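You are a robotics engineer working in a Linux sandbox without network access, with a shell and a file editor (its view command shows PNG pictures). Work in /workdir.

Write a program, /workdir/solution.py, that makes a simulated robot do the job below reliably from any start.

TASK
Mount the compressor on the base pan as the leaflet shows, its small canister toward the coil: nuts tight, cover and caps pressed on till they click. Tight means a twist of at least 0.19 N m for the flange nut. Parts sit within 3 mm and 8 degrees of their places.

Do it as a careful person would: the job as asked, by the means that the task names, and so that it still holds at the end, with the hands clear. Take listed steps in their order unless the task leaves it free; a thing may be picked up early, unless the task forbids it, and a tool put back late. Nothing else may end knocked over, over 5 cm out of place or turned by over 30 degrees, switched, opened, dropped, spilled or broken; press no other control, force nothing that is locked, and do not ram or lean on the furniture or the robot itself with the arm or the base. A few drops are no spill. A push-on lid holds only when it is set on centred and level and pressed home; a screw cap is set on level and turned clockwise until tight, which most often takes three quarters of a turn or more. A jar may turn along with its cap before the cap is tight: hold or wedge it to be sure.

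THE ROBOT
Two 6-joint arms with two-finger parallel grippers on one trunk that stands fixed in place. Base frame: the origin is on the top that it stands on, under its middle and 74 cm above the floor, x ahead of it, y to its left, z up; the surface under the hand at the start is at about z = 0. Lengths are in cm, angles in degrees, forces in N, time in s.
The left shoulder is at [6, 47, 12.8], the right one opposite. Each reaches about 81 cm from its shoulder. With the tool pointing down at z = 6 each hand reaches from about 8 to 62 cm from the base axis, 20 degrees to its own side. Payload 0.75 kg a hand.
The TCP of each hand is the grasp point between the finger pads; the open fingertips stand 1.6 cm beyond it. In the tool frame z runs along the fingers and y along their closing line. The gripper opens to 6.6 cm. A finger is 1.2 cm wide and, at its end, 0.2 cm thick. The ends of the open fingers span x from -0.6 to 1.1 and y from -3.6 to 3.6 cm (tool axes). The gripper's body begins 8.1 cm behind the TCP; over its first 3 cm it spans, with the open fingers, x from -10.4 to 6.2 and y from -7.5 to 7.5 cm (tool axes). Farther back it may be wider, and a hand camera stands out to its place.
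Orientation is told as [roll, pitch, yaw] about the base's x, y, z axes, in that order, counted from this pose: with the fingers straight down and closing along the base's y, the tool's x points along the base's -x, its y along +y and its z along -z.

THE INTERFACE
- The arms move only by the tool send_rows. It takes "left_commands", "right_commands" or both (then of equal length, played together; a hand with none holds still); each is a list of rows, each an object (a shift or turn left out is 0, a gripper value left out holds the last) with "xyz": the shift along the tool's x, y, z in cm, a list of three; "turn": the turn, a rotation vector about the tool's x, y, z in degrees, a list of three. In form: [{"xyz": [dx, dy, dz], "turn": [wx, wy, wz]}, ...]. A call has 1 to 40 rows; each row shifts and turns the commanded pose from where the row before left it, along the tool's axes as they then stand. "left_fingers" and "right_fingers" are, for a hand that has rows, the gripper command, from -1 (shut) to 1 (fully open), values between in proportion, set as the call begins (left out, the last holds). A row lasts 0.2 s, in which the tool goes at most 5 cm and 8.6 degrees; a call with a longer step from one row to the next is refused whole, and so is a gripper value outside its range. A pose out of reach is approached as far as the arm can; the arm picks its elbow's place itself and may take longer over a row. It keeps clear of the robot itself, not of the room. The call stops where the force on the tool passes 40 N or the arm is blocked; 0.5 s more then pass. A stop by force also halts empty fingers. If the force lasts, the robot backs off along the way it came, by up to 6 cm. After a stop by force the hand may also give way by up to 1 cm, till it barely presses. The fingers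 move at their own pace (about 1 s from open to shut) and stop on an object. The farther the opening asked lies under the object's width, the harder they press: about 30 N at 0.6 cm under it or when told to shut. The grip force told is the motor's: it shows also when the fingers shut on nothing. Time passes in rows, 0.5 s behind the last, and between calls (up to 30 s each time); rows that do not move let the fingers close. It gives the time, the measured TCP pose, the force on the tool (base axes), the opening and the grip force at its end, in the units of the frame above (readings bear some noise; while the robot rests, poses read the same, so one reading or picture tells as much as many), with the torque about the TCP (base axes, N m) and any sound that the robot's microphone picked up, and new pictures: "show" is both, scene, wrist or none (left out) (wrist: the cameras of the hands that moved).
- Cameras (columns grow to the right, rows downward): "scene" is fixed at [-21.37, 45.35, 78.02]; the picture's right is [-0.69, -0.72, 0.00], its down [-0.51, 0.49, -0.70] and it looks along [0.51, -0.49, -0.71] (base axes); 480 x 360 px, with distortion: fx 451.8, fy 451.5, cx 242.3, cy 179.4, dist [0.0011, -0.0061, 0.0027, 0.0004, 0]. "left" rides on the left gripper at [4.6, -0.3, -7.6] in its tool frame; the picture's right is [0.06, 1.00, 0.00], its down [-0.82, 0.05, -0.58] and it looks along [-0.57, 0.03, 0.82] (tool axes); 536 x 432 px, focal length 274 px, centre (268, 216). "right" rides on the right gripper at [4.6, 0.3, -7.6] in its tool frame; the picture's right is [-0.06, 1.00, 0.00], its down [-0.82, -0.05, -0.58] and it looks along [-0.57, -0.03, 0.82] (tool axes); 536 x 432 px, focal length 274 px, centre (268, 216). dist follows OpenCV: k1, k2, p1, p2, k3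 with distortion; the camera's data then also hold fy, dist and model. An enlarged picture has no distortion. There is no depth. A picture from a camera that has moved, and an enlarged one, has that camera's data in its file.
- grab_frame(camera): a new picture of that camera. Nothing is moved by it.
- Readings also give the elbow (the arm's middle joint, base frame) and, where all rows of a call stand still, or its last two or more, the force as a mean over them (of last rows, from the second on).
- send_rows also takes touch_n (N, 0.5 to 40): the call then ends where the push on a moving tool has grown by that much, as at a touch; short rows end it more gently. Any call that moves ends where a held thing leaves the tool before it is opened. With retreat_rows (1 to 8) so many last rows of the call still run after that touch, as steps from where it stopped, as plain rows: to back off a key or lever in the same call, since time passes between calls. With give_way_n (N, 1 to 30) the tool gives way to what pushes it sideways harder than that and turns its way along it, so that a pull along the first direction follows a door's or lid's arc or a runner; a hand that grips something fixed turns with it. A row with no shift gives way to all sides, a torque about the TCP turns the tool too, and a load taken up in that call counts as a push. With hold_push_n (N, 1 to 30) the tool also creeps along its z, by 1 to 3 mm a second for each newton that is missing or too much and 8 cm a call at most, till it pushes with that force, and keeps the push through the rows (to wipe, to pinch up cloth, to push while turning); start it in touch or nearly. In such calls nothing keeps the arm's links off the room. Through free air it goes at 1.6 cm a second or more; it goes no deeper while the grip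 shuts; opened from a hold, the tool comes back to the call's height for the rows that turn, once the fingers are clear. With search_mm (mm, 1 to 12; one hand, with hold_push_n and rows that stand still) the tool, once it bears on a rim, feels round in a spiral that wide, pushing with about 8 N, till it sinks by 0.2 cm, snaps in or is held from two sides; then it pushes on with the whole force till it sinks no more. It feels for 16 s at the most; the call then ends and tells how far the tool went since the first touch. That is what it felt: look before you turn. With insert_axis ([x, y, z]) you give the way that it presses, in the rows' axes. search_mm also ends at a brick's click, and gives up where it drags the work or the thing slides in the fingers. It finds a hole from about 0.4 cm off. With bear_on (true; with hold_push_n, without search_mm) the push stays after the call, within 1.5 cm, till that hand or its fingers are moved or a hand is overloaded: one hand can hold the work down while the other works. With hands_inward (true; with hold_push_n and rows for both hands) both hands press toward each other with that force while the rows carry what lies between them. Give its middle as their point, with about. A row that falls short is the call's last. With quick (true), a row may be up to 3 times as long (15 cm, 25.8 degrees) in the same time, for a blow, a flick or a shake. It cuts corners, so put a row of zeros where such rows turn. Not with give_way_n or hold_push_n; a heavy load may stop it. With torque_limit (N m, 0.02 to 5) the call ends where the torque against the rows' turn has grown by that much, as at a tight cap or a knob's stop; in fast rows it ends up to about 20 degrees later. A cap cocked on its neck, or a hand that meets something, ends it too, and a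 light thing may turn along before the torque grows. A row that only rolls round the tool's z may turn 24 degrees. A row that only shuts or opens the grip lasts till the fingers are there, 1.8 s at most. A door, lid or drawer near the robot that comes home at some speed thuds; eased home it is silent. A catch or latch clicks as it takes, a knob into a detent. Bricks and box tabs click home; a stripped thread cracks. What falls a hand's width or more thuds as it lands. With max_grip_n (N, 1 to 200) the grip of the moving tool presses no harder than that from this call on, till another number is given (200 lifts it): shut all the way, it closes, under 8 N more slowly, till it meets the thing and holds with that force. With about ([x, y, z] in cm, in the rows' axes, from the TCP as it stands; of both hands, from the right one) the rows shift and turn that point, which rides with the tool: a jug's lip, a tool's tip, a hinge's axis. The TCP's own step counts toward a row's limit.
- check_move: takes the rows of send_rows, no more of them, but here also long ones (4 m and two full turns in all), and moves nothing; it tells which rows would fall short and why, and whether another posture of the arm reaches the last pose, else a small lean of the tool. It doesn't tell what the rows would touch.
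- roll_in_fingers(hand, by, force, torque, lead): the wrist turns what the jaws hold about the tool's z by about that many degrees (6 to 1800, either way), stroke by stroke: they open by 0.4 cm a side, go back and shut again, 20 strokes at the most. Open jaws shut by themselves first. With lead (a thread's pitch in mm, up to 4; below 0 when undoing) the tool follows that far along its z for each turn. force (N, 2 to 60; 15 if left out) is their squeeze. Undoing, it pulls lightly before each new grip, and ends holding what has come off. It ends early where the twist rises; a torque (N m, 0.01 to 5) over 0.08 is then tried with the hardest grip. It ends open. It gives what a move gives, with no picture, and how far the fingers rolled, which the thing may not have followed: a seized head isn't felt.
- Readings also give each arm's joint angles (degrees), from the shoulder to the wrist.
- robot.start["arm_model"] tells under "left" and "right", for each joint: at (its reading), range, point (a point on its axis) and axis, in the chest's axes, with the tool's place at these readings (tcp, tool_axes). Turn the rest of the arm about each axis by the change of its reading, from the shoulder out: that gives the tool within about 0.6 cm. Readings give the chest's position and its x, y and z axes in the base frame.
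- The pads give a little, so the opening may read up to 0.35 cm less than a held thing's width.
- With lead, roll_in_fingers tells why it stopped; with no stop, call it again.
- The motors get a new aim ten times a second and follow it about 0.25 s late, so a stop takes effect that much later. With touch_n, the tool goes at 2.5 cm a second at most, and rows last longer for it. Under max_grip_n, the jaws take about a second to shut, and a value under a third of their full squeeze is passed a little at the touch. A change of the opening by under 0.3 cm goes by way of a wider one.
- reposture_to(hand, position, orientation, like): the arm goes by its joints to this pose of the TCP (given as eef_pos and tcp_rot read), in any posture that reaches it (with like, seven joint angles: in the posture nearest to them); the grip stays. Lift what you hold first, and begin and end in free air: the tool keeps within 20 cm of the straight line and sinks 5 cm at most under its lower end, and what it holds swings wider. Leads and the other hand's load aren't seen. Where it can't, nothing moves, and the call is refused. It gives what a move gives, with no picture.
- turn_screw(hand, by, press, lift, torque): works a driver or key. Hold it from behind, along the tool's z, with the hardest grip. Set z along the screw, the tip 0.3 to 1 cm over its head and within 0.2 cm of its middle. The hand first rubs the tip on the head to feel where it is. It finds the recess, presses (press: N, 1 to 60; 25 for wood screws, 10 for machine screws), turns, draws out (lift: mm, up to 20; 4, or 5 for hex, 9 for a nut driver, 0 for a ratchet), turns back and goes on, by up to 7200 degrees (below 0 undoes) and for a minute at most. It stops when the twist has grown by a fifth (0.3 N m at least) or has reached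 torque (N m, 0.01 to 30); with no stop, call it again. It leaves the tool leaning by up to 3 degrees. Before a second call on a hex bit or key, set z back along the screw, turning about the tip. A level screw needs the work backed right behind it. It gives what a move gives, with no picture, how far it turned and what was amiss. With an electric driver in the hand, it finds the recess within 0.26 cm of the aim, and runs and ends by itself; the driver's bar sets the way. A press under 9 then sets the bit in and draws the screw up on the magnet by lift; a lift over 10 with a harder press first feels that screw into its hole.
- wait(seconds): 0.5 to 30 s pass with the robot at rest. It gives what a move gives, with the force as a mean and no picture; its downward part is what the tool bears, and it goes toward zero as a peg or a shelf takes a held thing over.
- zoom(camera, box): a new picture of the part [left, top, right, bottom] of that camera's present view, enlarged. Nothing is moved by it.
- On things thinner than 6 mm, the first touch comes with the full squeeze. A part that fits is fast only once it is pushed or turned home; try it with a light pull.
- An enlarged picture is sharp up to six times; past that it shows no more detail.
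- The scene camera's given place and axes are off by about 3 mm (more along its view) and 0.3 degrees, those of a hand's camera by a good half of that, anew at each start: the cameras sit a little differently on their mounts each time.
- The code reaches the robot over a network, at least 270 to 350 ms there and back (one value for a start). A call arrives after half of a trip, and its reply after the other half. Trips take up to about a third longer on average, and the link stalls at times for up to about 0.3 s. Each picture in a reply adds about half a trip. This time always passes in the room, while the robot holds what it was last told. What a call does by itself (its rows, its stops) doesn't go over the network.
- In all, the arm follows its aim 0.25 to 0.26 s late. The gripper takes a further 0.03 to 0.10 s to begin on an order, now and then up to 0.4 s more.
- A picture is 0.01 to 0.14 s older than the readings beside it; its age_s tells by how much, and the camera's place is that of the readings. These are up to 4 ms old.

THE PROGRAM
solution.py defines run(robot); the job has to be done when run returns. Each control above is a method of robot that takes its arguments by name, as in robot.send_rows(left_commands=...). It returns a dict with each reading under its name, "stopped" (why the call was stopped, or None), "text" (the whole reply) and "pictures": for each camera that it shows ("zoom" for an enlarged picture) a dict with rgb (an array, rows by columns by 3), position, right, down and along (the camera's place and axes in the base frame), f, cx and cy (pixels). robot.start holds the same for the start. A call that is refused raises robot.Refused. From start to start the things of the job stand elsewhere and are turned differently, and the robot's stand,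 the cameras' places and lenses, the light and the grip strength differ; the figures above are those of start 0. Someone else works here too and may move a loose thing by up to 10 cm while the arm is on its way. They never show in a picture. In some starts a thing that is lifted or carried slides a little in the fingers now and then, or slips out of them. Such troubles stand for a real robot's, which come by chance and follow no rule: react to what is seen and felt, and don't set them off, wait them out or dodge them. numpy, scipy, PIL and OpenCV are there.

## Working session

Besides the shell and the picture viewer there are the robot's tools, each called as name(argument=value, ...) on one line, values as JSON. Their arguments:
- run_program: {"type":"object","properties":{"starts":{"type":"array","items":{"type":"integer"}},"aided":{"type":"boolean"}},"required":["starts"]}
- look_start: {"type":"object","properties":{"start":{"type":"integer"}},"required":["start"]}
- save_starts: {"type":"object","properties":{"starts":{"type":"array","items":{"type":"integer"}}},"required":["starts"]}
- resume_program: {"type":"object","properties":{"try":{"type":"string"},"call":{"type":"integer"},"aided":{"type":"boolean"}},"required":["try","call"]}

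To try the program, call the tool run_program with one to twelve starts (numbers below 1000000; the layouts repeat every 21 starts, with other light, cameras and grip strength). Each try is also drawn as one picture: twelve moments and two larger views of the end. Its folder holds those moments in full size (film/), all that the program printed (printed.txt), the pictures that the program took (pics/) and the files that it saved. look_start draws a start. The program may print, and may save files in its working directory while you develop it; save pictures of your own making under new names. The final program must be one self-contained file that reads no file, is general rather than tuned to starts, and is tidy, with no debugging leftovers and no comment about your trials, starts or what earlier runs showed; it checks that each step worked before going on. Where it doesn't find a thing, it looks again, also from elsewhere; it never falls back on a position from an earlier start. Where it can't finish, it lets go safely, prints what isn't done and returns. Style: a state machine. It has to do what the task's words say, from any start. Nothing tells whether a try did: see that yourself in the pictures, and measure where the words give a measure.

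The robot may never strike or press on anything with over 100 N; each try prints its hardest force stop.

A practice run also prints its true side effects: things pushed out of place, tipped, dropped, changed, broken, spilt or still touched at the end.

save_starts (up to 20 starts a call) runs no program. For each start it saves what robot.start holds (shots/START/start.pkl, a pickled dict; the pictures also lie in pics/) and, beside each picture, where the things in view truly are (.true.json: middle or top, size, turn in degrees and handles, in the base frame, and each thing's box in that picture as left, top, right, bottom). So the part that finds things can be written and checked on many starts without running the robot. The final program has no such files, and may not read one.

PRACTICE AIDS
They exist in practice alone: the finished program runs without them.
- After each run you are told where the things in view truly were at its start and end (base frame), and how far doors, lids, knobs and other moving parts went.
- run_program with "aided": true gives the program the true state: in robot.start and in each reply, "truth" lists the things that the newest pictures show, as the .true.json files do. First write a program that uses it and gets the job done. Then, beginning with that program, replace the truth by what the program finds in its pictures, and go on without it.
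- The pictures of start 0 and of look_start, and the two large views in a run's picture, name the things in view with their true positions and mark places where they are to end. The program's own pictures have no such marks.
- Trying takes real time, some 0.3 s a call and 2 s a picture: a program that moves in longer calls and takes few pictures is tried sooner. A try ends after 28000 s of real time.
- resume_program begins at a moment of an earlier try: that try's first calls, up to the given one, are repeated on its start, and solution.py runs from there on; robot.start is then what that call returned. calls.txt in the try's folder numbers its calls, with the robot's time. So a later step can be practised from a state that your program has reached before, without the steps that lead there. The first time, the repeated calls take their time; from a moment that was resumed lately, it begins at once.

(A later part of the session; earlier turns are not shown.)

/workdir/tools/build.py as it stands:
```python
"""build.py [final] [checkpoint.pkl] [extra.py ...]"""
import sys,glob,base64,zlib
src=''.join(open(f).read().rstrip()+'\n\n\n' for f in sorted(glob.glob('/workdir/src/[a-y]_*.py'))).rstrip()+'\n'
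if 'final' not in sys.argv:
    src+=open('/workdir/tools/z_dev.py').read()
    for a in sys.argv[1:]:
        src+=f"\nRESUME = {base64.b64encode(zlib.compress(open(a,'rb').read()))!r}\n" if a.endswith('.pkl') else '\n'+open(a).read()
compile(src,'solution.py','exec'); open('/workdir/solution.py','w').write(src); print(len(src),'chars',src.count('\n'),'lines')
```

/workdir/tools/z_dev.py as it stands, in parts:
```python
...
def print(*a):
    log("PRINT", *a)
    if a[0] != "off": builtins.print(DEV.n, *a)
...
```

View /workdir/tmp/m.png

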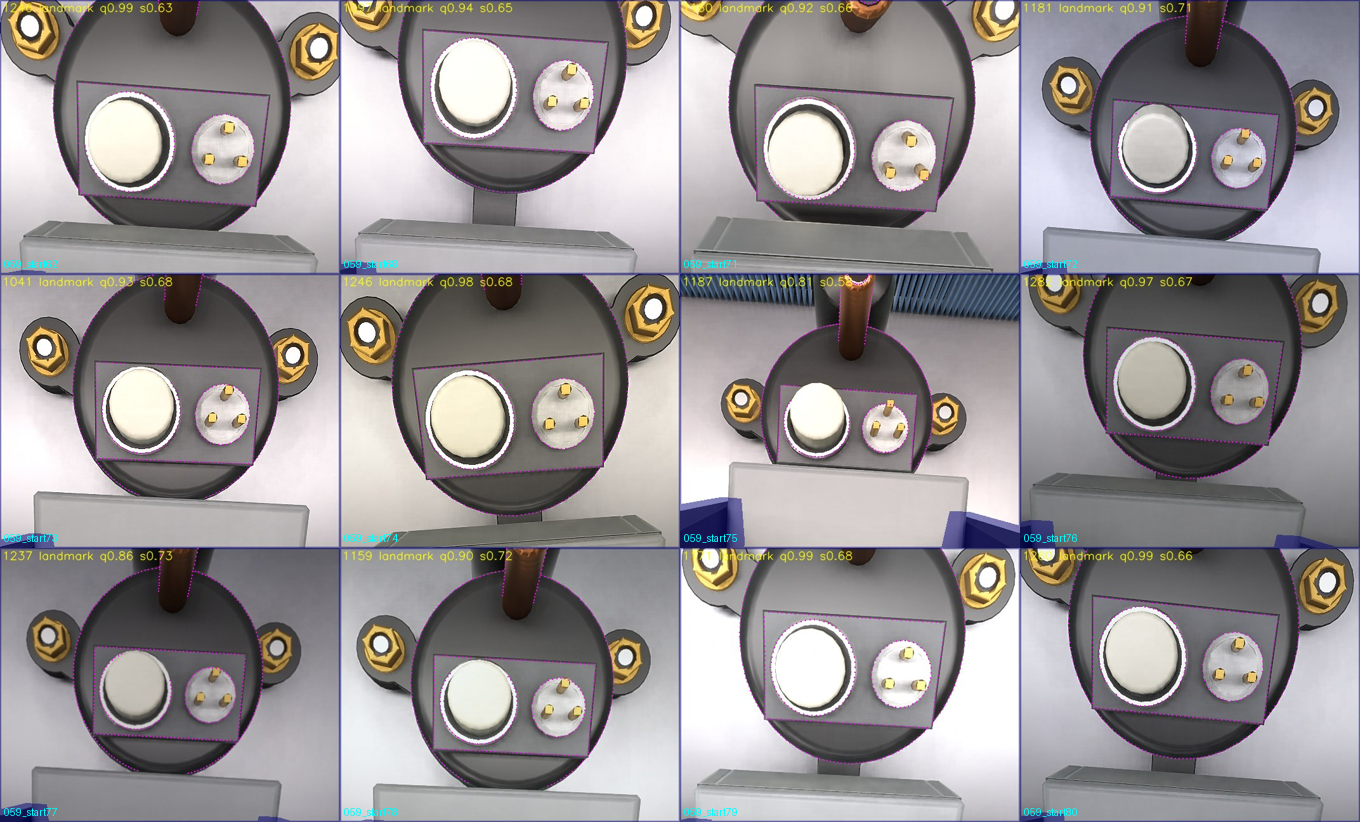

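```bash
cd /workdir && cat src/c_models.py && grep -n -B3 -A8 "def shows" src/b_fit.py; grep -h "PRINT" runs/0{48,49,58,59}_*/log.txt | sed 's/.*PRINT //' | sort | uniq -c | sort -rn
```

```text
# ---------------------------------------------------------------- the things of the job

FEET = [apply(turn(z=angle), (5.8, 0, 0)) for angle in (60, 180, 300)]
STUDS = [foot + (-2, 0, 0) for foot in FEET]
PAN_FLOOR, STUD_TOP, FOOT_THICKNESS, PIPE_TOP = 0.3, 3.2, 0.26, 12.8
SHELL_PIPE, CANISTER_PIPE, THREAD = 1.93, 4.66, 0.7
FINGERTIP = 1.65
PINCH = np.array([0.25, 0.0, FINGERTIP - 0.45])


def pan_shape():
    shape = Shape(0.25).loop(rectangle(-10, 10, -12, 12, 0)).loop(rectangle(-10, 10, -12, 12, 1.4))
    shape.loop(rectangle(-9.71, 9.71, -11.71, 11.71, 1.4)).solid(box(-10, 10, -12, 12, 0, PAN_FLOOR))
    for wall in ((-10, -9.71, -12, 12), (9.71, 10, -12, 12), (-10, 10, -12, -11.71), (-10, 10, 11.71, 12)):
        shape.solid(box(*wall, 0, 1.4))
    shape.loop(rectangle(7, 9.5, -9.7, 9.7, 7.55)).line((7, -9.7, 0.57), (7, 9.7, 0.57))
    shape.solid(box(7, 9.5, -9.7, 9.7, 0.57, 7.55)).solid(box(7.9, 8.6, -11.2, 11.2, 1, 7))
    for x, y, _ in STUDS:
        shape.barrel(0.395, PAN_FLOOR, 3.0, x, y)
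    return shape


def studs_shape(studs):
    shape = Shape(0.05)
    for x, y, _ in studs:
        shape.ring(0.305, STUD_TOP, x, y).ring(0.395, 3.0, x, y).barrel(0.395, PAN_FLOOR, 3.0, x, y)
    return shape


def pipes_shape():
    """The top of the compressor's shell, with both pipes."""
    shape = Shape(0.1).barrel(2.77, 7.7, 8.87).ring(2.77, 8.87)
    shape.spacing = 0.05
    for x, radius in ((SHELL_PIPE, 0.39), (CANISTER_PIPE, 0.485)):
        shape.ring(radius - 0.15, PIPE_TOP, x).barrel(radius, 9.4, PIPE_TOP - 0.15, x)
    shape.spacing = 0.1
    return shape


def crown_shape():
    """The compressor's top with its terminal block."""
    shape = pipes_shape().loop(rectangle(-1.71, 0.5, -2.05, 2.05, 9.77)).solid(box(-1.71, 0.5, -2.05, 2.05, 8.9, 9.77))
    shape.ring(0.97, 10.09, -0.6, 0.9).ring(0.69, 10.0, -0.6, -1.15)
    return shape.solid(cylinder(0.4, 10.3, 10.9, -0.6, -1.15, 6))


def compressor_shape():
    shape = crown_shape().ring(2.83, FOOT_THICKNESS).barrel(2.71, 0.5, 7.4).barrel(1.36, 4, 8.3, CANISTER_PIPE)
    for x, y, _ in FEET:
        leg = turn(z=bearing((x, y)))
        shape.ring(0.5, FOOT_THICKNESS, x, y).ring(1.28, FOOT_THICKNESS, x, y)
        shape.solid(cylinder(1.28, 0, FOOT_THICKNESS, x, y))
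        shape.solid(apply(leg, box(0, 4.95, -0.85, 0.85, 0, FOOT_THICKNESS + 0.05)))
        for side in (-0.9, 0.9):
            shape.line(*apply(leg, [(2.9, side, FOOT_THICKNESS), (4.7, side, FOOT_THICKNESS)]))
    return shape


def rack_shape():
    shape = Shape(0.2).loop(rectangle(-1.8, 1.8, -7.5, 7.5, 0.8)).solid(box(-1.8, 1.8, -7.5, 7.5, 0, 0.8))
    for y in (-5, 0, 5):
        shape.ring(0.35, 1.45, 0, y).solid(cylinder(0.35, 0.8, 1.45, 0, y))
    for y in (-7.5, 7.5) * 3:  # the short ends weigh as much as the long sides
        shape.line((-1.8, y, 0.8), (1.8, y, 0.8))
    return shape


def leaflet_shape():
    sheet = np.array([(0, -21, 0.1), (0, 21, 0.1), (14.7, 21, 26.5), (14.7, -21, 26.5)])
    return Shape(0.5).loop(sheet).solid(np.r_[sheet, rectangle(0, 19.3, -21, 21, 0)])


def driver_shape():
    """The nut driver in its stand."""
    shape = Shape(0.2).ring(3.05, 0, side=1).ring(2.97, 0.55).solid(cylinder(2.97, 0, 0.55))
    shape.ring(1.35, 5.8).barrel(1.35, 0.55, 5.8).barrel(0.87, 5.8, 10.3)
    return shape.ring(1.18, 17.9).barrel(1.5, 11, 17).solid(cylinder(1.18, 10.3, 17.9))


def drum_shape(radius, foot, shoulder):
    """A cylinder's outline."""
    return Shape(0.05).ring(radius, foot, side=1).barrel(radius, foot, shoulder).ring(radius, shoulder, side=-1)


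def can_shape(radius, height):
    """A cylinder's edges, as seen from any side."""
    return Shape(0.05).ring(radius, 0).barrel(radius, 0, height).ring(radius, height)


def nut_shape():
    edge, top = circle(0.762, 0.92, count=6), circle(0.693, 1.0, count=6)
    shape = Shape(0.05).ring(0.892, 0.11).ring(0.851, 0.15).loop(edge).loop(top).ring(0.47, 1.0)
    return shape.solid(np.r_[edge * (1, 1, 0), edge, top]).solid(cylinder(0.872, 0, 0.13))


def cover_shape():
    bottom, top = rectangle(-1.48, 1.48, -2.42, 2.42, 0), rectangle(-1.48, 1.48, -2.42, 2.42, 2.34)
    shape = Shape(0.1).loop(bottom).loop(top).solid(np.r_[bottom, top])
    for start, end in zip(bottom, top):
        shape.line(start, end, 7)
    return shape


def fingers_shape(width):
    shape = Shape(0.05)
    for side in (-1, 1):
        def place(x, y, z):
            return x, side * (width / 2 + 0.02 + y), z

        shape.line(place(-0.226, 0, FINGERTIP), place(0.729, 0, FINGERTIP))
        shape.line(place(-0.226, 0, FINGERTIP), place(-1.274, 0.269, -1.5))
        shape.line(place(0.729, 0.33, FINGERTIP), place(1.285, 1.4, -1))
    return shape


def finger_corners(width):
    """The corners of the convex pieces of both fingers, in the tool's frame."""
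    tip, knuckle = rectangle(-0.25, 0.76, 0, 0.36, FINGERTIP), rectangle(-1.85, 1.8, 0.3, 2.3, -3)
    root, slide = rectangle(-2.9, 2.7, 0.55, 2.7, -4.7), rectangle(-2.9, 2.7, 0.55, 2.7, -7)
    return [piece * (1, side, 1) + (0, side * width / 2, 0)
            for piece in (np.r_[tip, knuckle], np.r_[knuckle, root, slide]) for side in (-1, 1)]


@dataclass(eq=False)
class Kind:
    """A kind of thing. Its frame has its origin under its middle, and the fingers' tips hold it so high over that."""
    name: str
    shape: Shape
    colour: str
    width: float
    height: float
    hold: float = 0.0
    period: float = 0.0
    load: float = 0.0
    least_quality: float = 0.5
    fallen: bool = False

    def tilted(self, angle):
        """The pose in which it touches a floor when it is tilted about its y axis."""
        pose = turn(y=angle) @ shift(z=-self.height / 2)
        return shift(z=-min(apply(pose, solid.corners)[:, 2].min() for solid in self.shape.solids)) @ pose

    def ways_up(self, shape, *angles):
        """A kind for each tilt with which this thing can come to rest, from a shape that shows all its sides."""
        kinds = []
        for angle in angles:
            turned = TurnedShape(shape, self.tilted(angle))
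            height = turned.points[:, 2].max()
            kinds.append(replace(self, shape=turned, height=height, hold=max(0.25, height / 2 - 0.6),
                                 period=360 if angle % 180 else self.period, fallen=angle > 0))
        return kinds


GROMMET = Kind("grommet", drum_shape(1.187, 0.1, 1.52).ring(1.12, 1.6, side=1).ring(0.51, 1.6), "dark", 2.37, 1.6, 0.5)
NUT = Kind("flange nut", nut_shape(), "brass", 1.4, 1.0, 0.5, 60, least_quality=0.4)
PROTECTOR = Kind("overload protector", drum_shape(0.742, 0.1, 1.3), "pale", 1.47, 1.4, 0.58)
BLUE_CAP = Kind("blue cap", drum_shape(0.81, 0, 1.39).ring(0.71, 1.49, side=1), "blue", 1.62, 1.5, 0.5)
RED_CAP = Kind("red cap", drum_shape(0.71, 0, 1.39).ring(0.61, 1.49, side=1), "red", 1.42, 1.5, 0.5)
COVER = Kind("terminal cover", cover_shape(), "grey", 4.85, 2.4, 1.0, 180)
COMPRESSOR = Kind("compressor", compressor_shape(), "dim", 5.6, PIPE_TOP, 6.3, 360, load=4.0, least_quality=0.43)
PAN = Kind("base pan", pan_shape(), "grey", 24, 7.8, period=360)
RACK = Kind("nut rack", rack_shape(), "pale", 15, 1.45, least_quality=0.45)
DRIVER = Kind("nut driver", driver_shape(), "yellow", 3, 17.9, least_quality=0.45)
LEAFLET = Kind("leaflet", leaflet_shape(), "pale", 42, 26.5)
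WAYS_UP = {GROMMET: GROMMET.ways_up(can_shape(1.17, 1.65).ring(0.51, 0).ring(0.51, 1.65), 0, 90),
           NUT: NUT.ways_up(nut_shape().ring(0.892, 0).ring(0.47, 0), 0, 100, 180),
           PROTECTOR: PROTECTOR.ways_up(can_shape(0.735, 1.37).ring(0.745, 0.4), 0, 90, 180),
           BLUE_CAP: BLUE_CAP.ways_up(can_shape(0.81, 1.43).ring(0.605, 0), 0, 90, 180),
           RED_CAP: RED_CAP.ways_up(can_shape(0.71, 1.43).ring(0.505, 0), 0, 90, 180),
           COVER: COVER.ways_up(cover_shape().loop(rectangle(-1.2, 1.2, -2.14, 2.14, 0)), 0, 90, 180)}


@dataclass(eq=False)
class Seat:
    """Where a part belongs, in its host's frame. It first meets the host at the mouth's height above that."""
    kind: Kind
    host: Kind
    pose: np.ndarray
    mouth: float = 0.0
    landmark: Shape = None
    threaded: bool = False
    clicks: bool = False


SEATS = [*(Seat(GROMMET, PAN, frame(stud + 0.45 * UP), 2.75, studs_shape([stud])) for stud in STUDS),
         Seat(COMPRESSOR, PAN, shift(-2, 0, 2.05), 1.15, studs_shape(STUDS)),
         *(Seat(NUT, PAN, frame(stud + 2.31 * UP), 1.15, studs_shape([stud]), threaded=True) for stud in STUDS),
         Seat(PROTECTOR, COMPRESSOR, shift(-0.6, 0.9, 9.7), 0.42, crown_shape()),
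         Seat(COVER, COMPRESSOR, shift(-0.6, 0, 9.25), 1.5, crown_shape(), clicks=True),
         Seat(BLUE_CAP, COMPRESSOR, shift(CANISTER_PIPE, 0, 11.7), 1.1, pipes_shape(), clicks=True),
         Seat(RED_CAP, COMPRESSOR, shift(SHELL_PIPE, 0, 11.7), 1.1, pipes_shape(), clicks=True)]
241-    def merit(self):
242-        return self.quality * np.sqrt(self.shown)
243-
244:    def shows(self, kind):
245-        return self.quality > kind.least_quality and self.shown > 0.25
246-
247-    def or_better(self, other, lead):
248-        return other if other.quality > self.quality + lead else self
249-
250-
     16 grommet, approach: the part is not where it was seen
     12 grommet, approach: there is no free way
     11 blue cap, choose: no hand has the reach and the room for it
      9 flange nut, approach: the part is not where it was seen
      8 compressor, insert: the part does not go onto its seat
      7 grommet, insert: the part does not go onto its seat
      6 flange nut, run_down: the fingers missed the nut
      5 flange nut, align: the seat is not where it was seen
      4 flange nut, grasp: the fingers missed the part
      4 compressor, align: the seat is not where it was seen
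      3 flange nut, insert: the nut has come down beside the middle of its stud
      3 flange nut, grasp: the part is not under the hand
      2 red cap, grasp: the fingers did not get round the part
      2 grommet, grasp: the part is not under the hand
      2 grommet, choose: no hand has the reach and the room for it
      2 grommet, approach: no hand has the reach and the room for it
      2 flange nut, insert: the part does not go onto its seat
      2 compressor, approach: the part is not where it was seen
      1 terminal cover, press: the part does not click
      1 terminal cover, insert: the part does not go onto its seat
      1 red cap, insert: the part does not go onto its seat
      1 red cap, grasp: the part is not under the hand
      1 red cap, approach: the part is not where it was seen
      1 flange nut, tighten: the nut does not come tight
      1 flange nut, straddle: the nut does not show on its stud
      1 flange nut, check: the part is not on its seat
      1 flange nut, carry: the arm was stopped on its way
      1 flange nut, approach: the arm was stopped on its way
      1 compressor, carry: the part has slipped out of the fingers
      1 compressor, carry: the arm was stopped on its way
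      1 blue cap, approach: no hand has the reach and the room for it
      1 Not done: terminal cover
      1 Not done: red cap
      1 Not done: overload protector
      1 Not done: flange nut
      1 Not done: blue cap
```

```bash
cd /workdir && grep "PRINT" runs/058_*/log.txt | grep -v start63 | sed 's/runs.//; s/.log.txt//' | cut -c1-140; W=200 tools/lgu 059_start68 290 330 | cut -c1-150;  tools/mv 059_start68 403 412 | cut -c1-250
```

```text
058_start57:[264 476s] PRINT flange nut, grasp: the part is not under the hand
058_start57:[281 511s] PRINT flange nut, approach: the part is not where it was seen
058_start57:[327 624s] PRINT flange nut, align: the seat is not where it was seen
058_start59:[104 197s] PRINT grommet, grasp: the part is not under the hand
058_start59:[118 221s] PRINT grommet, approach: the part is not where it was seen
058_start59:[891 1861s] PRINT flange nut, insert: the nut has come down beside the middle of its stud
058_start60:[55 127s] PRINT grommet, approach: the part is not where it was seen
058_start60:[280 555s] PRINT compressor, align: the seat is not where it was seen
058_start60:[579 1298s] PRINT flange nut, straddle: the nut does not show on its stud
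058_start61:[207 417s] PRINT compressor, approach: the part is not where it was seen
058_start64:[76 152s] PRINT grommet, insert: the part does not go onto its seat
058_start66:[130 248s] PRINT grommet, insert: the part does not go onto its seat
058_start67:[105 211s] PRINT grommet, grasp: the part is not under the hand
058_start67:[122 242s] PRINT grommet, approach: the part is not where it was seen
058_start67:[339 667s] PRINT flange nut, insert: the part does not go onto its seat
058_start69:[255 493s] PRINT compressor, insert: the part does not go onto its seat
058_start70:[223 421s] PRINT compressor, carry: the part has slipped out of the fingers
[290] fit flange nut q0.85 s1.00 at[19.87 -17.19 -0.34] yaw50.1 tilt0.3 
[290] STATE approach flange nut left w6.62 cost4.1 stroke0.0 lean36 to seat4
[295] fit flange nut q0.82 s1.00 at[19.9 -17.29 -0.07] yaw50.3 tilt0.1 
[295] STATE grasp flange nut left w6.6 cost4.1 stroke0.0 lean36 to seat4
[299] fit flange nut q0.85 s1.00 at[19.92 -17.33 0.01] yaw50.4 tilt0.1 
[305] lower 5 miss [-0.05 -0.02 0.22] lead [-0.25 -0.17 0.73 -0.14 -0.2 -0.06]
[306] PRINT flange nut, grasp: the fingers missed the part
[306] STATE recover flange nut left w1.57
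[309] STATE choose flange nut left w2.76
[309] STATE approach flange nut left w2.76 cost3.9 stroke0.0 lean36 to seat4
[313] fit flange nut q0.82 s1.00 at[19.97 -17.21 -0.08] yaw48.5 tilt0.2 
[313] STATE grasp flange nut left w6.56 cost4.5 stroke0.0 lean36 to seat4
[317] fit flange nut q0.84 s1.00 at[19.97 -17.29 0.01] yaw48.5 tilt0.1 
[322] lower 4 miss [-0.16 -0.11 0.07] lead [-0.43 0.69 0.75 0.1 -0.4 -0.4 ]
[325] fit flange nut q0.74 s0.59 at[20.04 -17.24 0.05] yaw48.2 tilt0.6 
[325] STATE carry flange nut left w1.21
[328] fit flange nut q0.72 s0.58 at[19.93 -17.38 2.92] yaw48.3 tilt0.8 
[330] STATE align flange nut left w1.21
404 l rows8 [0.27 -1.05 0.47 -18.9 -1.6 34.8 ] {'torque_limit': 0.1 'left_fingers': -1.0} pos[31.97 5.91 5.07] F[-7.1 4.4 -0.2] T[0.03 -0.13 0.04] w1.39 g33.0
 swing -20.0 at -19.8 e [-0.09 -0. -0.03]
405 l rows8 [0.13 1.16 -0.39 19.2 1.2 -34.8 ] {'left_fingers': -0.2727272727272727} pos[31.61 6.0 5.12] F[4.5 -5.8 -3.1] T[0.07 0.05 -0.04] w2.35 g0.1
 swing 20.0 at 20.2 e [0.11 0.01 0.16]
406 l rows8 [0.18 -1.06 0.71 -18.9 -1.2 35.3 ] {'torque_limit': 0.1 'left_fingers': -1.0} pos[31.89 5.69 5.26] F[-7.2 6.1 3.3] T[-0.08 0.0 0.11] w1.19 g33.3
 swing -20.0 at -20.1 e [-0.17 -0.23 0.17]
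407 l rows8 [-0.16 1.12 -0.33 19.2 0.9 -35.1 ] {'left_fingers': -0.2727272727272727} pos[31.82 6.2 4.93] F[4.8 -5.3 -1.1] T[0.1 0.07 -0.05] w2.4 g0.8
 swing 20.0 at 20.2 e [0.32 0.22 -0.04]
408 l rows1 [0.63 0.29 0.04 0. 0. 0. ] pos[31.81 5.92 5.22] F[-1.8 5.2 -1.9] T[-0.08 -0.1 -0.05] w2.4 g0.0
 glide [-0.26 -0.17 0.03] went [-0.01 -0.28 0.29 -0.01 -0.22 0.21] lead [-0.41 -0.13 -0.3 -0.09 0.33 -0.16]
409 l rows8 [-0.58 -0.91 0.61 -19.3 -1.4 35.4 ] {'torque_limit': 0.1 'left_fingers': -1.0} pos[31.73 4.97 5.48] F[3.6 -4.6 1.2] T[0.03 0.04 -0.11] w0.0 g26.1 stopped in row 8 (left hand): the held thi
 swing -20.0 at -19.5 e [-0.32 -0.99 0.4 ]
410 l rows3 [0. 0. 0. 0. 0. 0.] pos[31.74 4.96 5.48] F[4.3 -5.3 0.0] T[-0.01 0.03 -0.11] w0.0 g26.1
411 l rows2 [0. 0. 0. 0. 0. 0.] {'left_fingers': -0.2727272727272727} pos[31.64 5.06 5.42] F[-0.7 0.3 -0.2] T[-0.05 -0.08 -0.01] w2.43 g0.0
412 l rows12 [2.13 -0.1 -3.25 0.5 0.5 0.5 ] pos[31.65 5.19 8.43] F[0.2 0.4 -4.5] T[-0.05 -0.09 0.03] w2.43 g0.1
```

```bash
cd /workdir && echo "MAXSET = 30" > exp/max30.py && python3 tools/build.py exp/max30.py && python3 -c "
print([(s,s%21) for s in [81,82,83,84,85,86,87,88,90,91,4214,70002]])"; df -h /workdir | tail -1
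```

```text
107334 chars 2187 lines
[(81, 18), (82, 19), (83, 20), (84, 0), (85, 1), (86, 2), (87, 3), (88, 4), (90, 6), (91, 7), (4214, 14), (70002, 9)]
/dev/vda        252G   12G   70G  14% /
```

run_program(starts=[81,82,83,84,85,86,87,88,90,91,4214,70002], aided=false)

```text
start 81: the program ran to its end; ended at 3772 s after 1567 calls; force stops 0; side effects: none; picture: runs/060_start81/film.png
truly, at the start (base frame, cm): compressor middle [29.5, 12.6, 6.4], turned 108.0 degrees; rubber grommet middle [17.4, -8.5, 0.8], turned 7.0 degrees; rubber grommet middle [30.8, -26.6, 0.8], turned -84.0 degrees; rubber grommet middle [28.4, -47.6, 0.8], turned 97.0 degrees; overload protector middle [30.1, 30.7, 0.7], turned 82.0 degrees; flange nut middle [45.8, -23.0, 0.5], turned 106.0 degrees; flange nut middle [5.4, -25.1, 0.5], turned 11.0 degrees; flange nut middle [44.5, -40.8, 0.5], turned -166.0 degrees; terminal cover middle [10.7, 13.1, 1.2], turned 103.0 degrees; red pipe cap middle [40.9, 21.9, 0.8], turned 11.0 degrees; blue pipe cap middle [9.6, -8.4, 0.8], turned 111.0 degrees; base pan middle [31.0, -10.0, 3.9], turned -90.0 degrees; nut driver middle [33.0, -49.0, 9.3], turned -90.0 degrees; leaflet middle [64.6, -6.8, 13.3], turned -93.0 degrees
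truly, at the end (base frame, cm): compressor middle [28.9, -9.1, 8.7], turned -86.0 degrees; rubber grommet middle [31.9, -3.8, 1.5], turned -154.0 degrees; rubber grommet middle [32.7, -13.8, 1.5], turned 161.0 degrees; overload protector middle [30.1, 30.7, 0.7], turned 82.0 degrees; flange nut middle [23.5, -9.5, 3.1], turned -51.0 degrees; flange nut middle [31.8, -3.8, 3.1], turned -72.0 degrees; flange nut middle [29.8, 0.6, 1.2], turned 52.0 degrees; terminal cover middle [10.7, 13.1, 1.2], turned 103.0 degrees; red pipe cap middle [40.9, 21.9, 0.8], turned 11.0 degrees; blue pipe cap middle [9.6, -8.4, 0.8], turned 111.0 degrees; nut driver middle [33.0, -49.0, 9.3], turned -90.0 degrees
55 grommet, approach: the part is not where it was seen
271 compressor, align: the seat is not where it was seen
302 compressor, align: the seat is not where it was seen
338 compressor, align: the seat is not where it was seen
400 compressor, align: the seat is not where it was seen
423 compressor, insert: the part does not go onto its seat
441 compressor, insert: the part does not go onto its seat
501 compressor, insert: the part does not go onto its seat
596 flange nut, run_down: the fingers missed the nut
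621 flange nut, straddle: the nut does not show on its stud
639 flange nut, straddle: the nut does not show on its stud
665 flange nut, straddle: the nut does not show on its stud
1345 flange nut, grasp: the fingers missed the part
1362 flange nut, grasp: the fingers missed the part
1395 flange nut, grasp: the fingers missed the part
1421 flange nut, grasp: the fingers missed the part
1442 flange nut, grasp: the fingers missed the part
1460 flange nut, grasp: the fingers missed the part
1481 flange nut, grasp: the fingers missed the part
1491 flange nut, approach: no hand has the reach and the room for it
1494 flange nut, choose: no hand has the reach and the room for it
1551 flange nut, grasp: the fingers missed the part
1558 flange nut, approach: no hand has the reach and the room for it
1561 flange nut, choose: no hand has the reach and the room for it
1564 Not done: flange nut
1564 Not done: overload protector
1564 Not done: terminal cover
1564 Not done: blue cap
1564 Not done: red cap

start 82: the program ran to its end; ended at 2683 s after 1215 calls; force stops 0; side effects: none; picture: runs/060_start82/film.png
truly, at the start (base frame, cm): compressor middle [39.8, 20.3, 6.4], turned -88.0 degrees; rubber grommet middle [32.5, -33.8, 0.8], turned -112.0 degrees; rubber grommet middle [38.6, -25.2, 0.8], turned -123.0 degrees; rubber grommet middle [15.3, -20.3, 0.8], turned -144.0 degrees; overload protector middle [32.8, 43.9, 0.7], turned 6.0 degrees; flange nut middle [35.7, -29.7, 0.5], turned 10.0 degrees; flange nut middle [47.7, -1.1, 0.5], turned -141.0 degrees; flange nut middle [17.6, -9.5, 0.5], turned 70.0 degrees; terminal cover middle [28.1, 26.6, 1.2], turned -86.0 degrees; red pipe cap middle [43.5, 34.7, 0.8], turned 1.0 degrees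; blue pipe cap middle [4.2, 11.1, 0.8], turned 92.0 degrees; base pan middle [31.0, 0.0, 3.9], turned -90.0 degrees; leaflet middle [63.0, -8.3, 13.3], turned -84.0 degrees; nut driver middle [33.0, -39.0, 9.3], turned -90.0 degrees
truly, at the end (base frame, cm): compressor middle [27.6, 0.4, 8.7], turned -88.0 degrees; rubber grommet middle [30.7, 5.6, 1.5], turned 76.0 degrees; rubber grommet middle [22.3, 0.1, 1.5], turned -3.0 degrees; flange nut middle [22.3, 0.1, 3.1], turned 121.0 degrees; flange nut middle [30.7, 5.6, 3.1], turned -23.0 degrees; terminal cover middle [27.5, 0.4, 12.7], turned -88.0 degrees; red pipe cap middle [30.0, 0.5, 14.7], turned -40.0 degrees; blue pipe cap middle [32.8, 0.6, 14.7], turned 156.0 degrees; nut driver middle [33.0, -39.0, 9.3], turned -90.0 degrees
268 flange nut, grasp: the fingers did not get round the part

start 83: the program ran to its end; ended at 3985 s after 1481 calls; force stops 0; side effects: none; picture: runs/060_start83/film.png
truly, at the start (base frame, cm): compressor middle [7.3, 19.5, 6.4], turned -138.0 degrees; rubber grommet middle [28.7, -15.0, 0.8], turned 166.0 degrees; rubber grommet middle [9.5, -19.2, 0.8], turned -93.0 degrees; rubber grommet middle [46.6, -37.7, 0.8], turned 93.0 degrees; overload protector middle [52.5, 22.3, 0.7], turned 46.0 degrees; flange nut middle [38.9, -18.5, 0.5], turned -106.0 degrees; flange nut middle [17.0, -34.0, 0.5], turned -65.0 degrees; flange nut middle [18.2, -25.4, 0.5], turned -160.0 degrees; terminal cover middle [26.6, 42.7, 1.2], turned 167.0 degrees; red pipe cap middle [48.4, 23.8, 0.8], turned -179.0 degrees; blue pipe cap middle [28.6, 32.3, 0.8], turned 3.0 degrees; base pan middle [31.0, 0.0, 3.9], turned -90.0 degrees; leaflet middle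 [56.2, -10.3, 13.3], turned -98.0 degrees; nut driver middle [33.0, -39.0, 9.3], turned -90.0 degrees
truly, at the end (base frame, cm): compressor middle [27.9, 0.9, 8.7], turned -88.0 degrees; rubber grommet middle [31.1, 5.9, 1.5], turned 27.0 degrees; rubber grommet middle [22.5, 0.7, 1.5], turned 154.0 degrees; overload protector middle [52.5, 22.3, 0.7], turned 46.0 degrees; flange nut middle [22.5, 0.7, 3.1], turned 78.0 degrees; flange nut middle [31.0, 6.0, 3.1], turned 63.0 degrees; terminal cover middle [26.6, 42.7, 1.2], turned 167.0 degrees; red pipe cap middle [48.4, 23.8, 0.8], turned -179.0 degrees; blue pipe cap middle [28.6, 32.3, 0.8], turned 3.0 degrees; nut driver middle [33.0, -39.0, 9.3], turned -90.0 degrees
235 compressor, insert: the part does not go onto its seat
280 flange nut, approach: the part is not where it was seen
779 flange nut, run_down: the fingers missed the nut
797 flange nut, straddle: the nut does not show on its stud
823 flange nut, straddle: the nut does not show on its stud
841 flange nut, straddle: the nut does not show on its stud
1112 flange nut, choose: no hand has the reach and the room for it
1173 flange nut, grasp: the fingers missed the part
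1191 flange nut, grasp: the fingers missed the part
1209 flange nut, grasp: the fingers missed the part
1229 flange nut, grasp: the fingers missed the part
1247 flange nut, grasp: the fingers missed the part
1253 flange nut, approach: no hand has the reach and the room for it
1256 flange nut, choose: no hand has the reach and the room for it
1301 flange nut, choose: no hand has the reach and the room for it
1324 flange nut, choose: no hand has the reach and the room for it
1430 flange nut, choose: no hand has the reach and the room for it
1475 flange nut, choose: no hand has the reach and the room for it
1478 Not done: flange nut
1478 Not done: overload protector
1478 Not done: terminal cover
1478 Not done: blue cap
1478 Not done: red cap

start 84: the program ran to its end; ended at 3564 s after 1656 calls; force stops 0; side effects: none; picture: runs/060_start84/film.png
truly, at the start (base frame, cm): compressor middle [38.5, 27.5, 6.4], turned 152.0 degrees; rubber grommet middle [27.0, -42.8, 0.8], turned 110.0 degrees; rubber grommet middle [17.5, -2.9, 0.8], turned -34.0 degrees; rubber grommet middle [18.1, -37.2, 0.8], turned -156.0 degrees; overload protector middle [5.7, 9.2, 0.7], turned -12.0 degrees; flange nut middle [31.7, -24.2, 0.5], turned -59.0 degrees; flange nut middle [47.3, -3.6, 0.5], turned -6.0 degrees; flange nut middle [45.1, -10.4, 0.5], turned -61.0 degrees; terminal cover middle [16.1, 5.2, 1.2], turned 95.0 degrees; red pipe cap middle [22.9, 19.3, 0.8], turned -128.0 degrees; blue pipe cap middle [23.7, 32.9, 0.8], turned 119.0 degrees; base pan middle [31.0, 0.0, 3.9], turned -90.0 degrees; leaflet middle [63.0, -9.7, 13.3], turned -82.0 degrees; nut driver middle [33.0, -39.0, 9.3], turned -90.0 degrees
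truly, at the end (base frame, cm): compressor middle [24.5, -0.7, 8.7], turned -88.0 degrees; rubber grommet middle [27.6, 4.4, 1.5], turned -33.0 degrees; rubber grommet middle [19.1, -0.9, 1.5], turned 10.0 degrees; flange nut middle [27.7, 4.5, 3.1], turned 45.0 degrees; flange nut middle [19.1, -0.9, 3.1], turned -175.0 degrees; terminal cover middle [24.3, -0.7, 12.7], turned 91.0 degrees; red pipe cap middle [26.9, -0.6, 14.7], turned -128.0 degrees; blue pipe cap middle [29.6, -0.6, 14.7], turned 70.0 degrees; nut driver middle [33.0, -39.0, 9.3], turned -90.0 degrees
256 compressor, insert: the part does not go onto its seat
1384 terminal cover, insert: the part does not go onto its seat
1414 terminal cover, press: the part does not click
1432 terminal cover, insert: the part does not go onto its seat
1489 terminal cover, insert: the part does not go onto its seat
1578 blue cap, align: the seat is not where it was seen

start 85: the program ran to its end; ended at 2501 s after 1182 calls; force stops 0; side effects: none; picture: runs/060_start85/film.png
truly, at the start (base frame, cm): compressor middle [29.8, 25.1, 6.4], turned -49.0 degrees; rubber grommet middle [30.0, -28.4, 0.8], turned 36.0 degrees; rubber grommet middle [8.8, -3.0, 0.8], turned -43.0 degrees; rubber grommet middle [16.6, -24.7, 0.8], turned -34.0 degrees; overload protector middle [36.3, 38.0, 0.7], turned -98.0 degrees; flange nut middle [14.5, -15.2, 0.5], turned -160.0 degrees; flange nut middle [13.8, -33.0, 0.5], turned 160.0 degrees; flange nut middle [37.8, -21.7, 0.5], turned 175.0 degrees; terminal cover middle [45.6, 28.0, 1.2], turned 99.0 degrees; red pipe cap middle [47.2, 10.7, 0.8], turned -160.0 degrees; blue pipe cap middle [44.8, 36.4, 0.8], turned -168.0 degrees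; nut driver middle [33.0, -39.0, 9.3], turned -90.0 degrees; base pan middle [31.0, 0.0, 3.9], turned -90.0 degrees
truly, at the end (base frame, cm): compressor middle [27.0, 0.2, 8.7], turned -88.0 degrees; rubber grommet middle [30.2, 5.4, 1.5], turned -155.0 degrees; rubber grommet middle [30.6, -4.7, 1.5], turned 140.0 degrees; rubber grommet middle [21.6, -0.1, 1.5], turned 134.0 degrees; flange nut middle [30.1, 5.4, 3.1], turned 147.0 degrees; flange nut middle [21.7, -0.1, 3.1], turned -125.0 degrees; flange nut middle [30.6, -4.7, 3.1], turned 53.0 degrees; terminal cover middle [26.8, 0.2, 12.7], turned -88.0 degrees; red pipe cap middle [29.4, 0.3, 14.7], turned -145.0 degrees; blue pipe cap middle [32.1, 0.4, 14.7], turned -61.0 degrees; nut driver middle [33.0, -39.0, 9.3], turned -90.0 degrees

start 86: the program ran to its end; ended at 3290 s after 1571 calls; force stops 1, the hardest at 40 N; side effects: none; picture: runs/060_start86/film.png
truly, at the start (base frame, cm): compressor middle [36.4, 20.9, 6.4], turned 74.0 degrees; rubber grommet middle [42.0, -32.3, 0.8], turned 38.0 degrees; rubber grommet middle [11.6, -25.7, 0.8], turned -96.0 degrees; rubber grommet middle [27.6, -42.6, 0.8], turned -72.0 degrees; overload protector middle [19.4, 25.2, 0.7], turned 57.0 degrees; flange nut middle [29.2, -23.2, 0.5], turned 132.0 degrees; flange nut middle [45.4, -19.4, 0.5], turned -62.0 degrees; flange nut middle [11.9, -30.7, 0.5], turned 172.0 degrees; terminal cover middle [47.4, 36.0, 1.2], turned 101.0 degrees; red pipe cap middle [24.6, 33.2, 0.8], turned 116.0 degrees; blue pipe cap middle [28.6, 31.7, 0.8], turned 125.0 degrees; base pan middle [31.0, -5.0, 3.9], turned -90.0 degrees; leaflet middle [60.9, 4.0, 13.3], turned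 -97.0 degrees; nut driver middle [33.0, -44.0, 9.3], turned -90.0 degrees
truly, at the end (base frame, cm): compressor middle [27.3, -3.5, 8.7], turned -87.0 degrees; rubber grommet middle [30.4, 1.9, 1.5], turned -140.0 degrees; rubber grommet middle [22.0, -3.7, 1.5], turned 147.0 degrees; rubber grommet middle [31.0, -8.3, 1.5], turned -10.0 degrees; flange nut middle [30.4, 1.8, 3.1], turned -126.0 degrees; flange nut middle [31.0, -8.2, 3.1], turned -85.0 degrees; flange nut middle [22.0, -3.7, 3.1], turned -110.0 degrees; terminal cover middle [27.2, -3.5, 12.7], turned 92.0 degrees; red pipe cap middle [29.7, -3.3, 14.7], turned 28.0 degrees; blue pipe cap middle [32.5, -3.2, 14.7], turned -11.0 degrees; nut driver middle [33.0, -44.0, 9.3], turned -90.0 degrees
229 compressor, carry: the arm was stopped on its way
1245 flange nut, tighten: the nut does not come tight
1314 flange nut, run_down: the fingers missed the nut

start 87: the program ran to its end; ended at 2907 s after 1357 calls; force stops 0; side effects: none; picture: runs/060_start87/film.png
truly, at the start (base frame, cm): compressor middle [20.4, 23.8, 6.4], turned 97.0 degrees; rubber grommet middle [16.4, -32.5, 0.8], turned -172.0 degrees; rubber grommet middle [44.6, -12.1, 0.8], turned -30.0 degrees; rubber grommet middle [17.1, -9.6, 0.8], turned 117.0 degrees; overload protector middle [40.1, 32.9, 0.7], turned -71.0 degrees; flange nut middle [44.4, -0.1, 0.5], turned -164.0 degrees; terminal cover middle [35.3, 24.4, 1.2], turned -175.0 degrees; red pipe cap middle [41.8, 20.0, 0.8], turned 161.0 degrees; blue pipe cap middle [20.1, 44.4, 0.8], turned 82.0 degrees; base pan middle [31.0, 0.0, 3.9], turned -90.0 degrees; leaflet middle [59.2, -7.1, 13.3], turned -89.0 degrees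; nut driver middle [33.0, -39.0, 9.3], turned -90.0 degrees
truly, at the end (base frame, cm): compressor middle [27.2, -0.2, 8.7], turned -89.0 degrees; rubber grommet middle [30.4, 4.8, 1.5], turned -7.0 degrees; rubber grommet middle [21.8, -0.4, 1.5], turned -62.0 degrees; flange nut middle [30.4, 4.8, 3.1], turned 105.0 degrees; flange nut middle [21.9, -0.4, 3.1], turned 67.0 degrees; terminal cover middle [27.1, -0.2, 12.7], turned 91.0 degrees; red pipe cap middle [29.6, -0.2, 14.7], turned 117.0 degrees; blue pipe cap middle [32.4, -0.1, 14.7], turned -80.0 degrees; nut driver middle [33.0, -39.0, 9.3], turned -90.0 degrees

start 88: the program ran to its end; ended at 3445 s after 1549 calls; force stops 0; side effects: none; picture: runs/060_start88/film.png
truly, at the start (base frame, cm): compressor middle [36.2, 26.4, 6.4], turned 84.0 degrees; rubber grommet middle [21.3, 11.4, 0.8], turned -49.0 degrees; rubber grommet middle [8.1, -34.4, 0.8], turned -170.0 degrees; rubber grommet middle [11.3, -17.4, 0.8], turned -27.0 degrees; overload protector middle [19.3, 36.5, 0.7], turned -118.0 degrees; flange nut middle [37.6, -26.4, 0.5], turned 165.0 degrees; flange nut middle [14.7, -32.0, 0.5], turned 27.0 degrees; flange nut middle [38.5, -30.9, 0.5], turned 0.0 degrees; terminal cover middle [33.0, 44.4, 1.2], turned 51.0 degrees; blue pipe cap middle [23.1, 17.3, 0.8], turned 155.0 degrees; base pan middle [26.0, -5.0, 3.9], turned -90.0 degrees; leaflet middle [53.6, -9.3, 13.3], turned -92.0 degrees; nut driver middle [28.0, -44.0, 9.3], turned -90.0 degrees
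truly, at the end (base frame, cm): compressor middle [22.7, -5.5, 8.7], turned -91.0 degrees; rubber grommet middle [26.1, -0.5, 1.5], turned 27.0 degrees; rubber grommet middle [26.0, -10.6, 1.5], turned -95.0 degrees; rubber grommet middle [17.4, -5.5, 1.5], turned -28.0 degrees; flange nut middle [17.4, -5.5, 3.1], turned 91.0 degrees; flange nut middle [26.0, -10.6, 3.1], turned -93.0 degrees; flange nut middle [26.1, -0.5, 3.1], turned -179.0 degrees; terminal cover middle [22.5, -5.5, 12.7], turned -92.0 degrees; red pipe cap middle [25.1, -5.6, 14.7], turned 8.0 degrees; blue pipe cap middle [27.8, -5.6, 14.7], turned 79.0 degrees; nut driver middle [28.0, -44.0, 9.3], turned -90.0 degrees
1400 blue cap, align: the seat is not where it was seen
1438 blue cap, align: the seat is not where it was seen

start 90: the program ran to its end; ended at 3053 s after 1380 calls; force stops 0; side effects: none; picture: runs/060_start90/film.png
truly, at the start (base frame, cm): compressor middle [7.8, 21.1, 6.4], turned -83.0 degrees; rubber grommet middle [48.0, -13.9, 0.8], turned 43.0 degrees; rubber grommet middle [35.2, -27.2, 0.8], turned 25.0 degrees; rubber grommet middle [44.4, -21.7, 0.8], turned 128.0 degrees; overload protector middle [54.9, 20.9, 0.7], turned -128.0 degrees; flange nut middle [20.9, -25.0, 0.5], turned -93.0 degrees; flange nut middle [16.2, -26.5, 0.5], turned 38.0 degrees; flange nut middle [26.4, -46.7, 0.5], turned 10.0 degrees; terminal cover middle [30.1, 25.8, 1.2], turned 13.0 degrees; red pipe cap middle [41.9, 15.0, 0.8], turned -160.0 degrees; blue pipe cap middle [47.9, 17.2, 0.8], turned -57.0 degrees; base pan middle [31.0, -10.0, 3.9], turned -90.0 degrees; leaflet middle [66.1, -10.2, 13.3], turned -88.0 degrees; nut driver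 middle [33.0, -49.0, 9.3], turned -90.0 degrees
truly, at the end (base frame, cm): compressor middle [27.7, -10.8, 8.7], turned -92.0 degrees; rubber grommet middle [31.1, -15.9, 1.5], turned -54.0 degrees; flange nut middle [22.5, -10.7, 3.1], turned 118.0 degrees; flange nut middle [31.3, -5.9, 3.1], turned 95.0 degrees; flange nut middle [31.0, -15.9, 3.1], turned 163.0 degrees; terminal cover middle [27.6, -10.8, 12.7], turned -92.0 degrees; red pipe cap middle [30.2, -10.9, 14.7], turned 152.0 degrees; blue pipe cap middle [32.9, -11.0, 14.7], turned 28.0 degrees; nut driver middle [33.0, -49.0, 9.3], turned -90.0 degrees; base pan middle [30.3, -10.9, 3.9], turned -91.0 degrees
246 compressor, insert: the part does not go onto its seat

start 91: the program ran to its end; ended at 3289 s after 1452 calls; force stops 0; side effects: none; picture: runs/060_start91/film.png
truly, at the start (base frame, cm): compressor middle [34.0, 35.9, 6.4], turned 154.0 degrees; rubber grommet middle [8.2, -9.3, 0.8], turned -128.0 degrees; rubber grommet middle [40.0, -33.6, 0.8], turned -145.0 degrees; rubber grommet middle [8.3, -34.9, 0.8], turned 126.0 degrees; overload protector middle [39.6, 19.1, 0.7], turned 58.0 degrees; flange nut middle [8.3, -21.7, 0.5], turned -46.0 degrees; flange nut middle [37.9, -21.5, 0.5], turned -72.0 degrees; flange nut middle [36.1, -42.5, 0.5], turned 8.0 degrees; terminal cover middle [13.5, 18.9, 1.2], turned -127.0 degrees; red pipe cap middle [33.3, 11.0, 0.8], turned 142.0 degrees; blue pipe cap middle [30.0, 15.9, 0.8], turned -69.0 degrees; base pan middle [26.0, -5.0, 3.9], turned -90.0 degrees; leaflet middle [57.5, -3.5, 13.3], turned -86.0 degrees; nut driver middle [28.0, -44.0, 9.3], turned -90.0 degrees
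truly, at the end (base frame, cm): compressor middle [22.6, -5.2, 8.7], turned -85.0 degrees; rubber grommet middle [17.3, -5.7, 1.5], turned -122.0 degrees; rubber grommet middle [25.5, 0.1, 1.5], turned 40.0 degrees; flange nut middle [17.3, -5.7, 3.1], turned 112.0 degrees; flange nut middle [26.4, -9.9, 3.1], turned -123.0 degrees; flange nut middle [25.5, 0.1, 3.1], turned 119.0 degrees; terminal cover middle [22.5, -5.2, 12.7], turned -85.0 degrees; red pipe cap middle [25.0, -5.0, 14.7], turned -121.0 degrees; blue pipe cap middle [27.8, -4.7, 14.7], turned -81.0 degrees; nut driver middle [28.0, -44.0, 9.3], turned -90.0 degrees
109 grommet, approach: the part is not where it was seen
223 grommet, approach: the part is not where it was seen
262 grommet, approach: the part is not where it was seen

start 4214: the program ran to its end; ended at 3018 s after 1382 calls; force stops 1, the hardest at 40 N; side effects: none; picture: runs/060_start4214/film.png
truly, at the start (base frame, cm): compressor middle [9.8, 21.0, 6.4], turned -91.0 degrees; rubber grommet middle [20.4, -26.3, 0.8], turned -25.0 degrees; rubber grommet middle [5.7, -21.9, 0.8], turned -53.0 degrees; rubber grommet middle [-3.0, -14.7, 0.8], turned 147.0 degrees; overload protector middle [21.1, 29.6, 0.7], turned -106.0 degrees; flange nut middle [35.6, 3.2, 0.5], turned 177.0 degrees; flange nut middle [36.7, -14.8, 0.5], turned 61.0 degrees; flange nut middle [27.3, -23.1, 0.5], turned -159.0 degrees; terminal cover middle [22.4, 13.0, 1.2], turned 117.0 degrees; red pipe cap middle [38.5, 20.6, 0.8], turned 135.0 degrees; blue pipe cap middle [19.3, 25.4, 0.8], turned -19.0 degrees; leaflet middle [51.3, -4.9, 13.3], turned -90.0 degrees; base pan middle [21.0, -5.0, 3.9], turned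 -90.0 degrees; nut driver middle [23.1, -44.0, 9.3], turned -78.0 degrees
truly, at the end (base frame, cm): compressor middle [17.9, -4.1, 8.7], turned -91.0 degrees; rubber grommet middle [21.4, 0.9, 1.5], turned 155.0 degrees; rubber grommet middle [12.6, -4.0, 1.5], turned -70.0 degrees; flange nut middle [12.6, -4.0, 3.1], turned -18.0 degrees; flange nut middle [21.4, 0.9, 3.1], turned -13.0 degrees; terminal cover middle [17.7, -4.1, 12.7], turned 89.0 degrees; red pipe cap middle [20.3, -4.1, 14.7], turned 97.0 degrees; blue pipe cap middle [23.0, -4.2, 14.7], turned -36.0 degrees; nut driver middle [23.1, -44.0, 9.3], turned -78.0 degrees
267 compressor, check: the part is not on its seat
323 compressor, insert: the part does not go onto its seat
339 compressor, insert: the part does not go onto its seat
385 compressor, insert: the part does not go onto its seat

start 70002: the program ran to its end; ended at 3037 s after 1404 calls; force stops 0; side effects: none; picture: runs/060_start70002/film.png
truly, at the start (base frame, cm): compressor middle [8.6, 21.7, 6.4], turned 130.0 degrees; rubber grommet middle [45.1, 22.7, 0.8], turned -85.0 degrees; rubber grommet middle [16.3, -31.8, 0.8], turned -61.0 degrees; rubber grommet middle [29.4, -14.0, 0.8], turned 12.0 degrees; overload protector middle [30.0, 31.3, 0.7], turned 32.0 degrees; terminal cover middle [38.2, 58.8, 1.2], turned 25.0 degrees; red pipe cap middle [43.1, 35.2, 0.8], turned -32.0 degrees; blue pipe cap middle [20.5, 38.1, 0.8], turned 169.0 degrees; nut driver middle [33.0, -29.0, 9.3], turned -90.0 degrees; base pan middle [31.0, 10.0, 3.9], turned -90.0 degrees
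truly, at the end (base frame, cm): compressor middle [27.8, 10.0, 8.7], turned -90.0 degrees; rubber grommet middle [31.1, 15.0, 1.5], turned 94.0 degrees; rubber grommet middle [22.4, 10.0, 1.5], turned 90.0 degrees; flange nut middle [31.1, 15.0, 3.1], turned 42.0 degrees; flange nut middle [22.4, 10.0, 3.1], turned 25.0 degrees; terminal cover middle [27.6, 10.0, 12.7], turned -91.0 degrees; red pipe cap middle [30.2, 10.0, 14.7], turned 102.0 degrees; blue pipe cap middle [32.9, 10.0, 14.7], turned -143.0 degrees; nut driver middle [33.0, -29.0, 9.3], turned -90.0 degrees; base pan middle [30.2, 10.0, 3.9], turned -90.0 degrees
```

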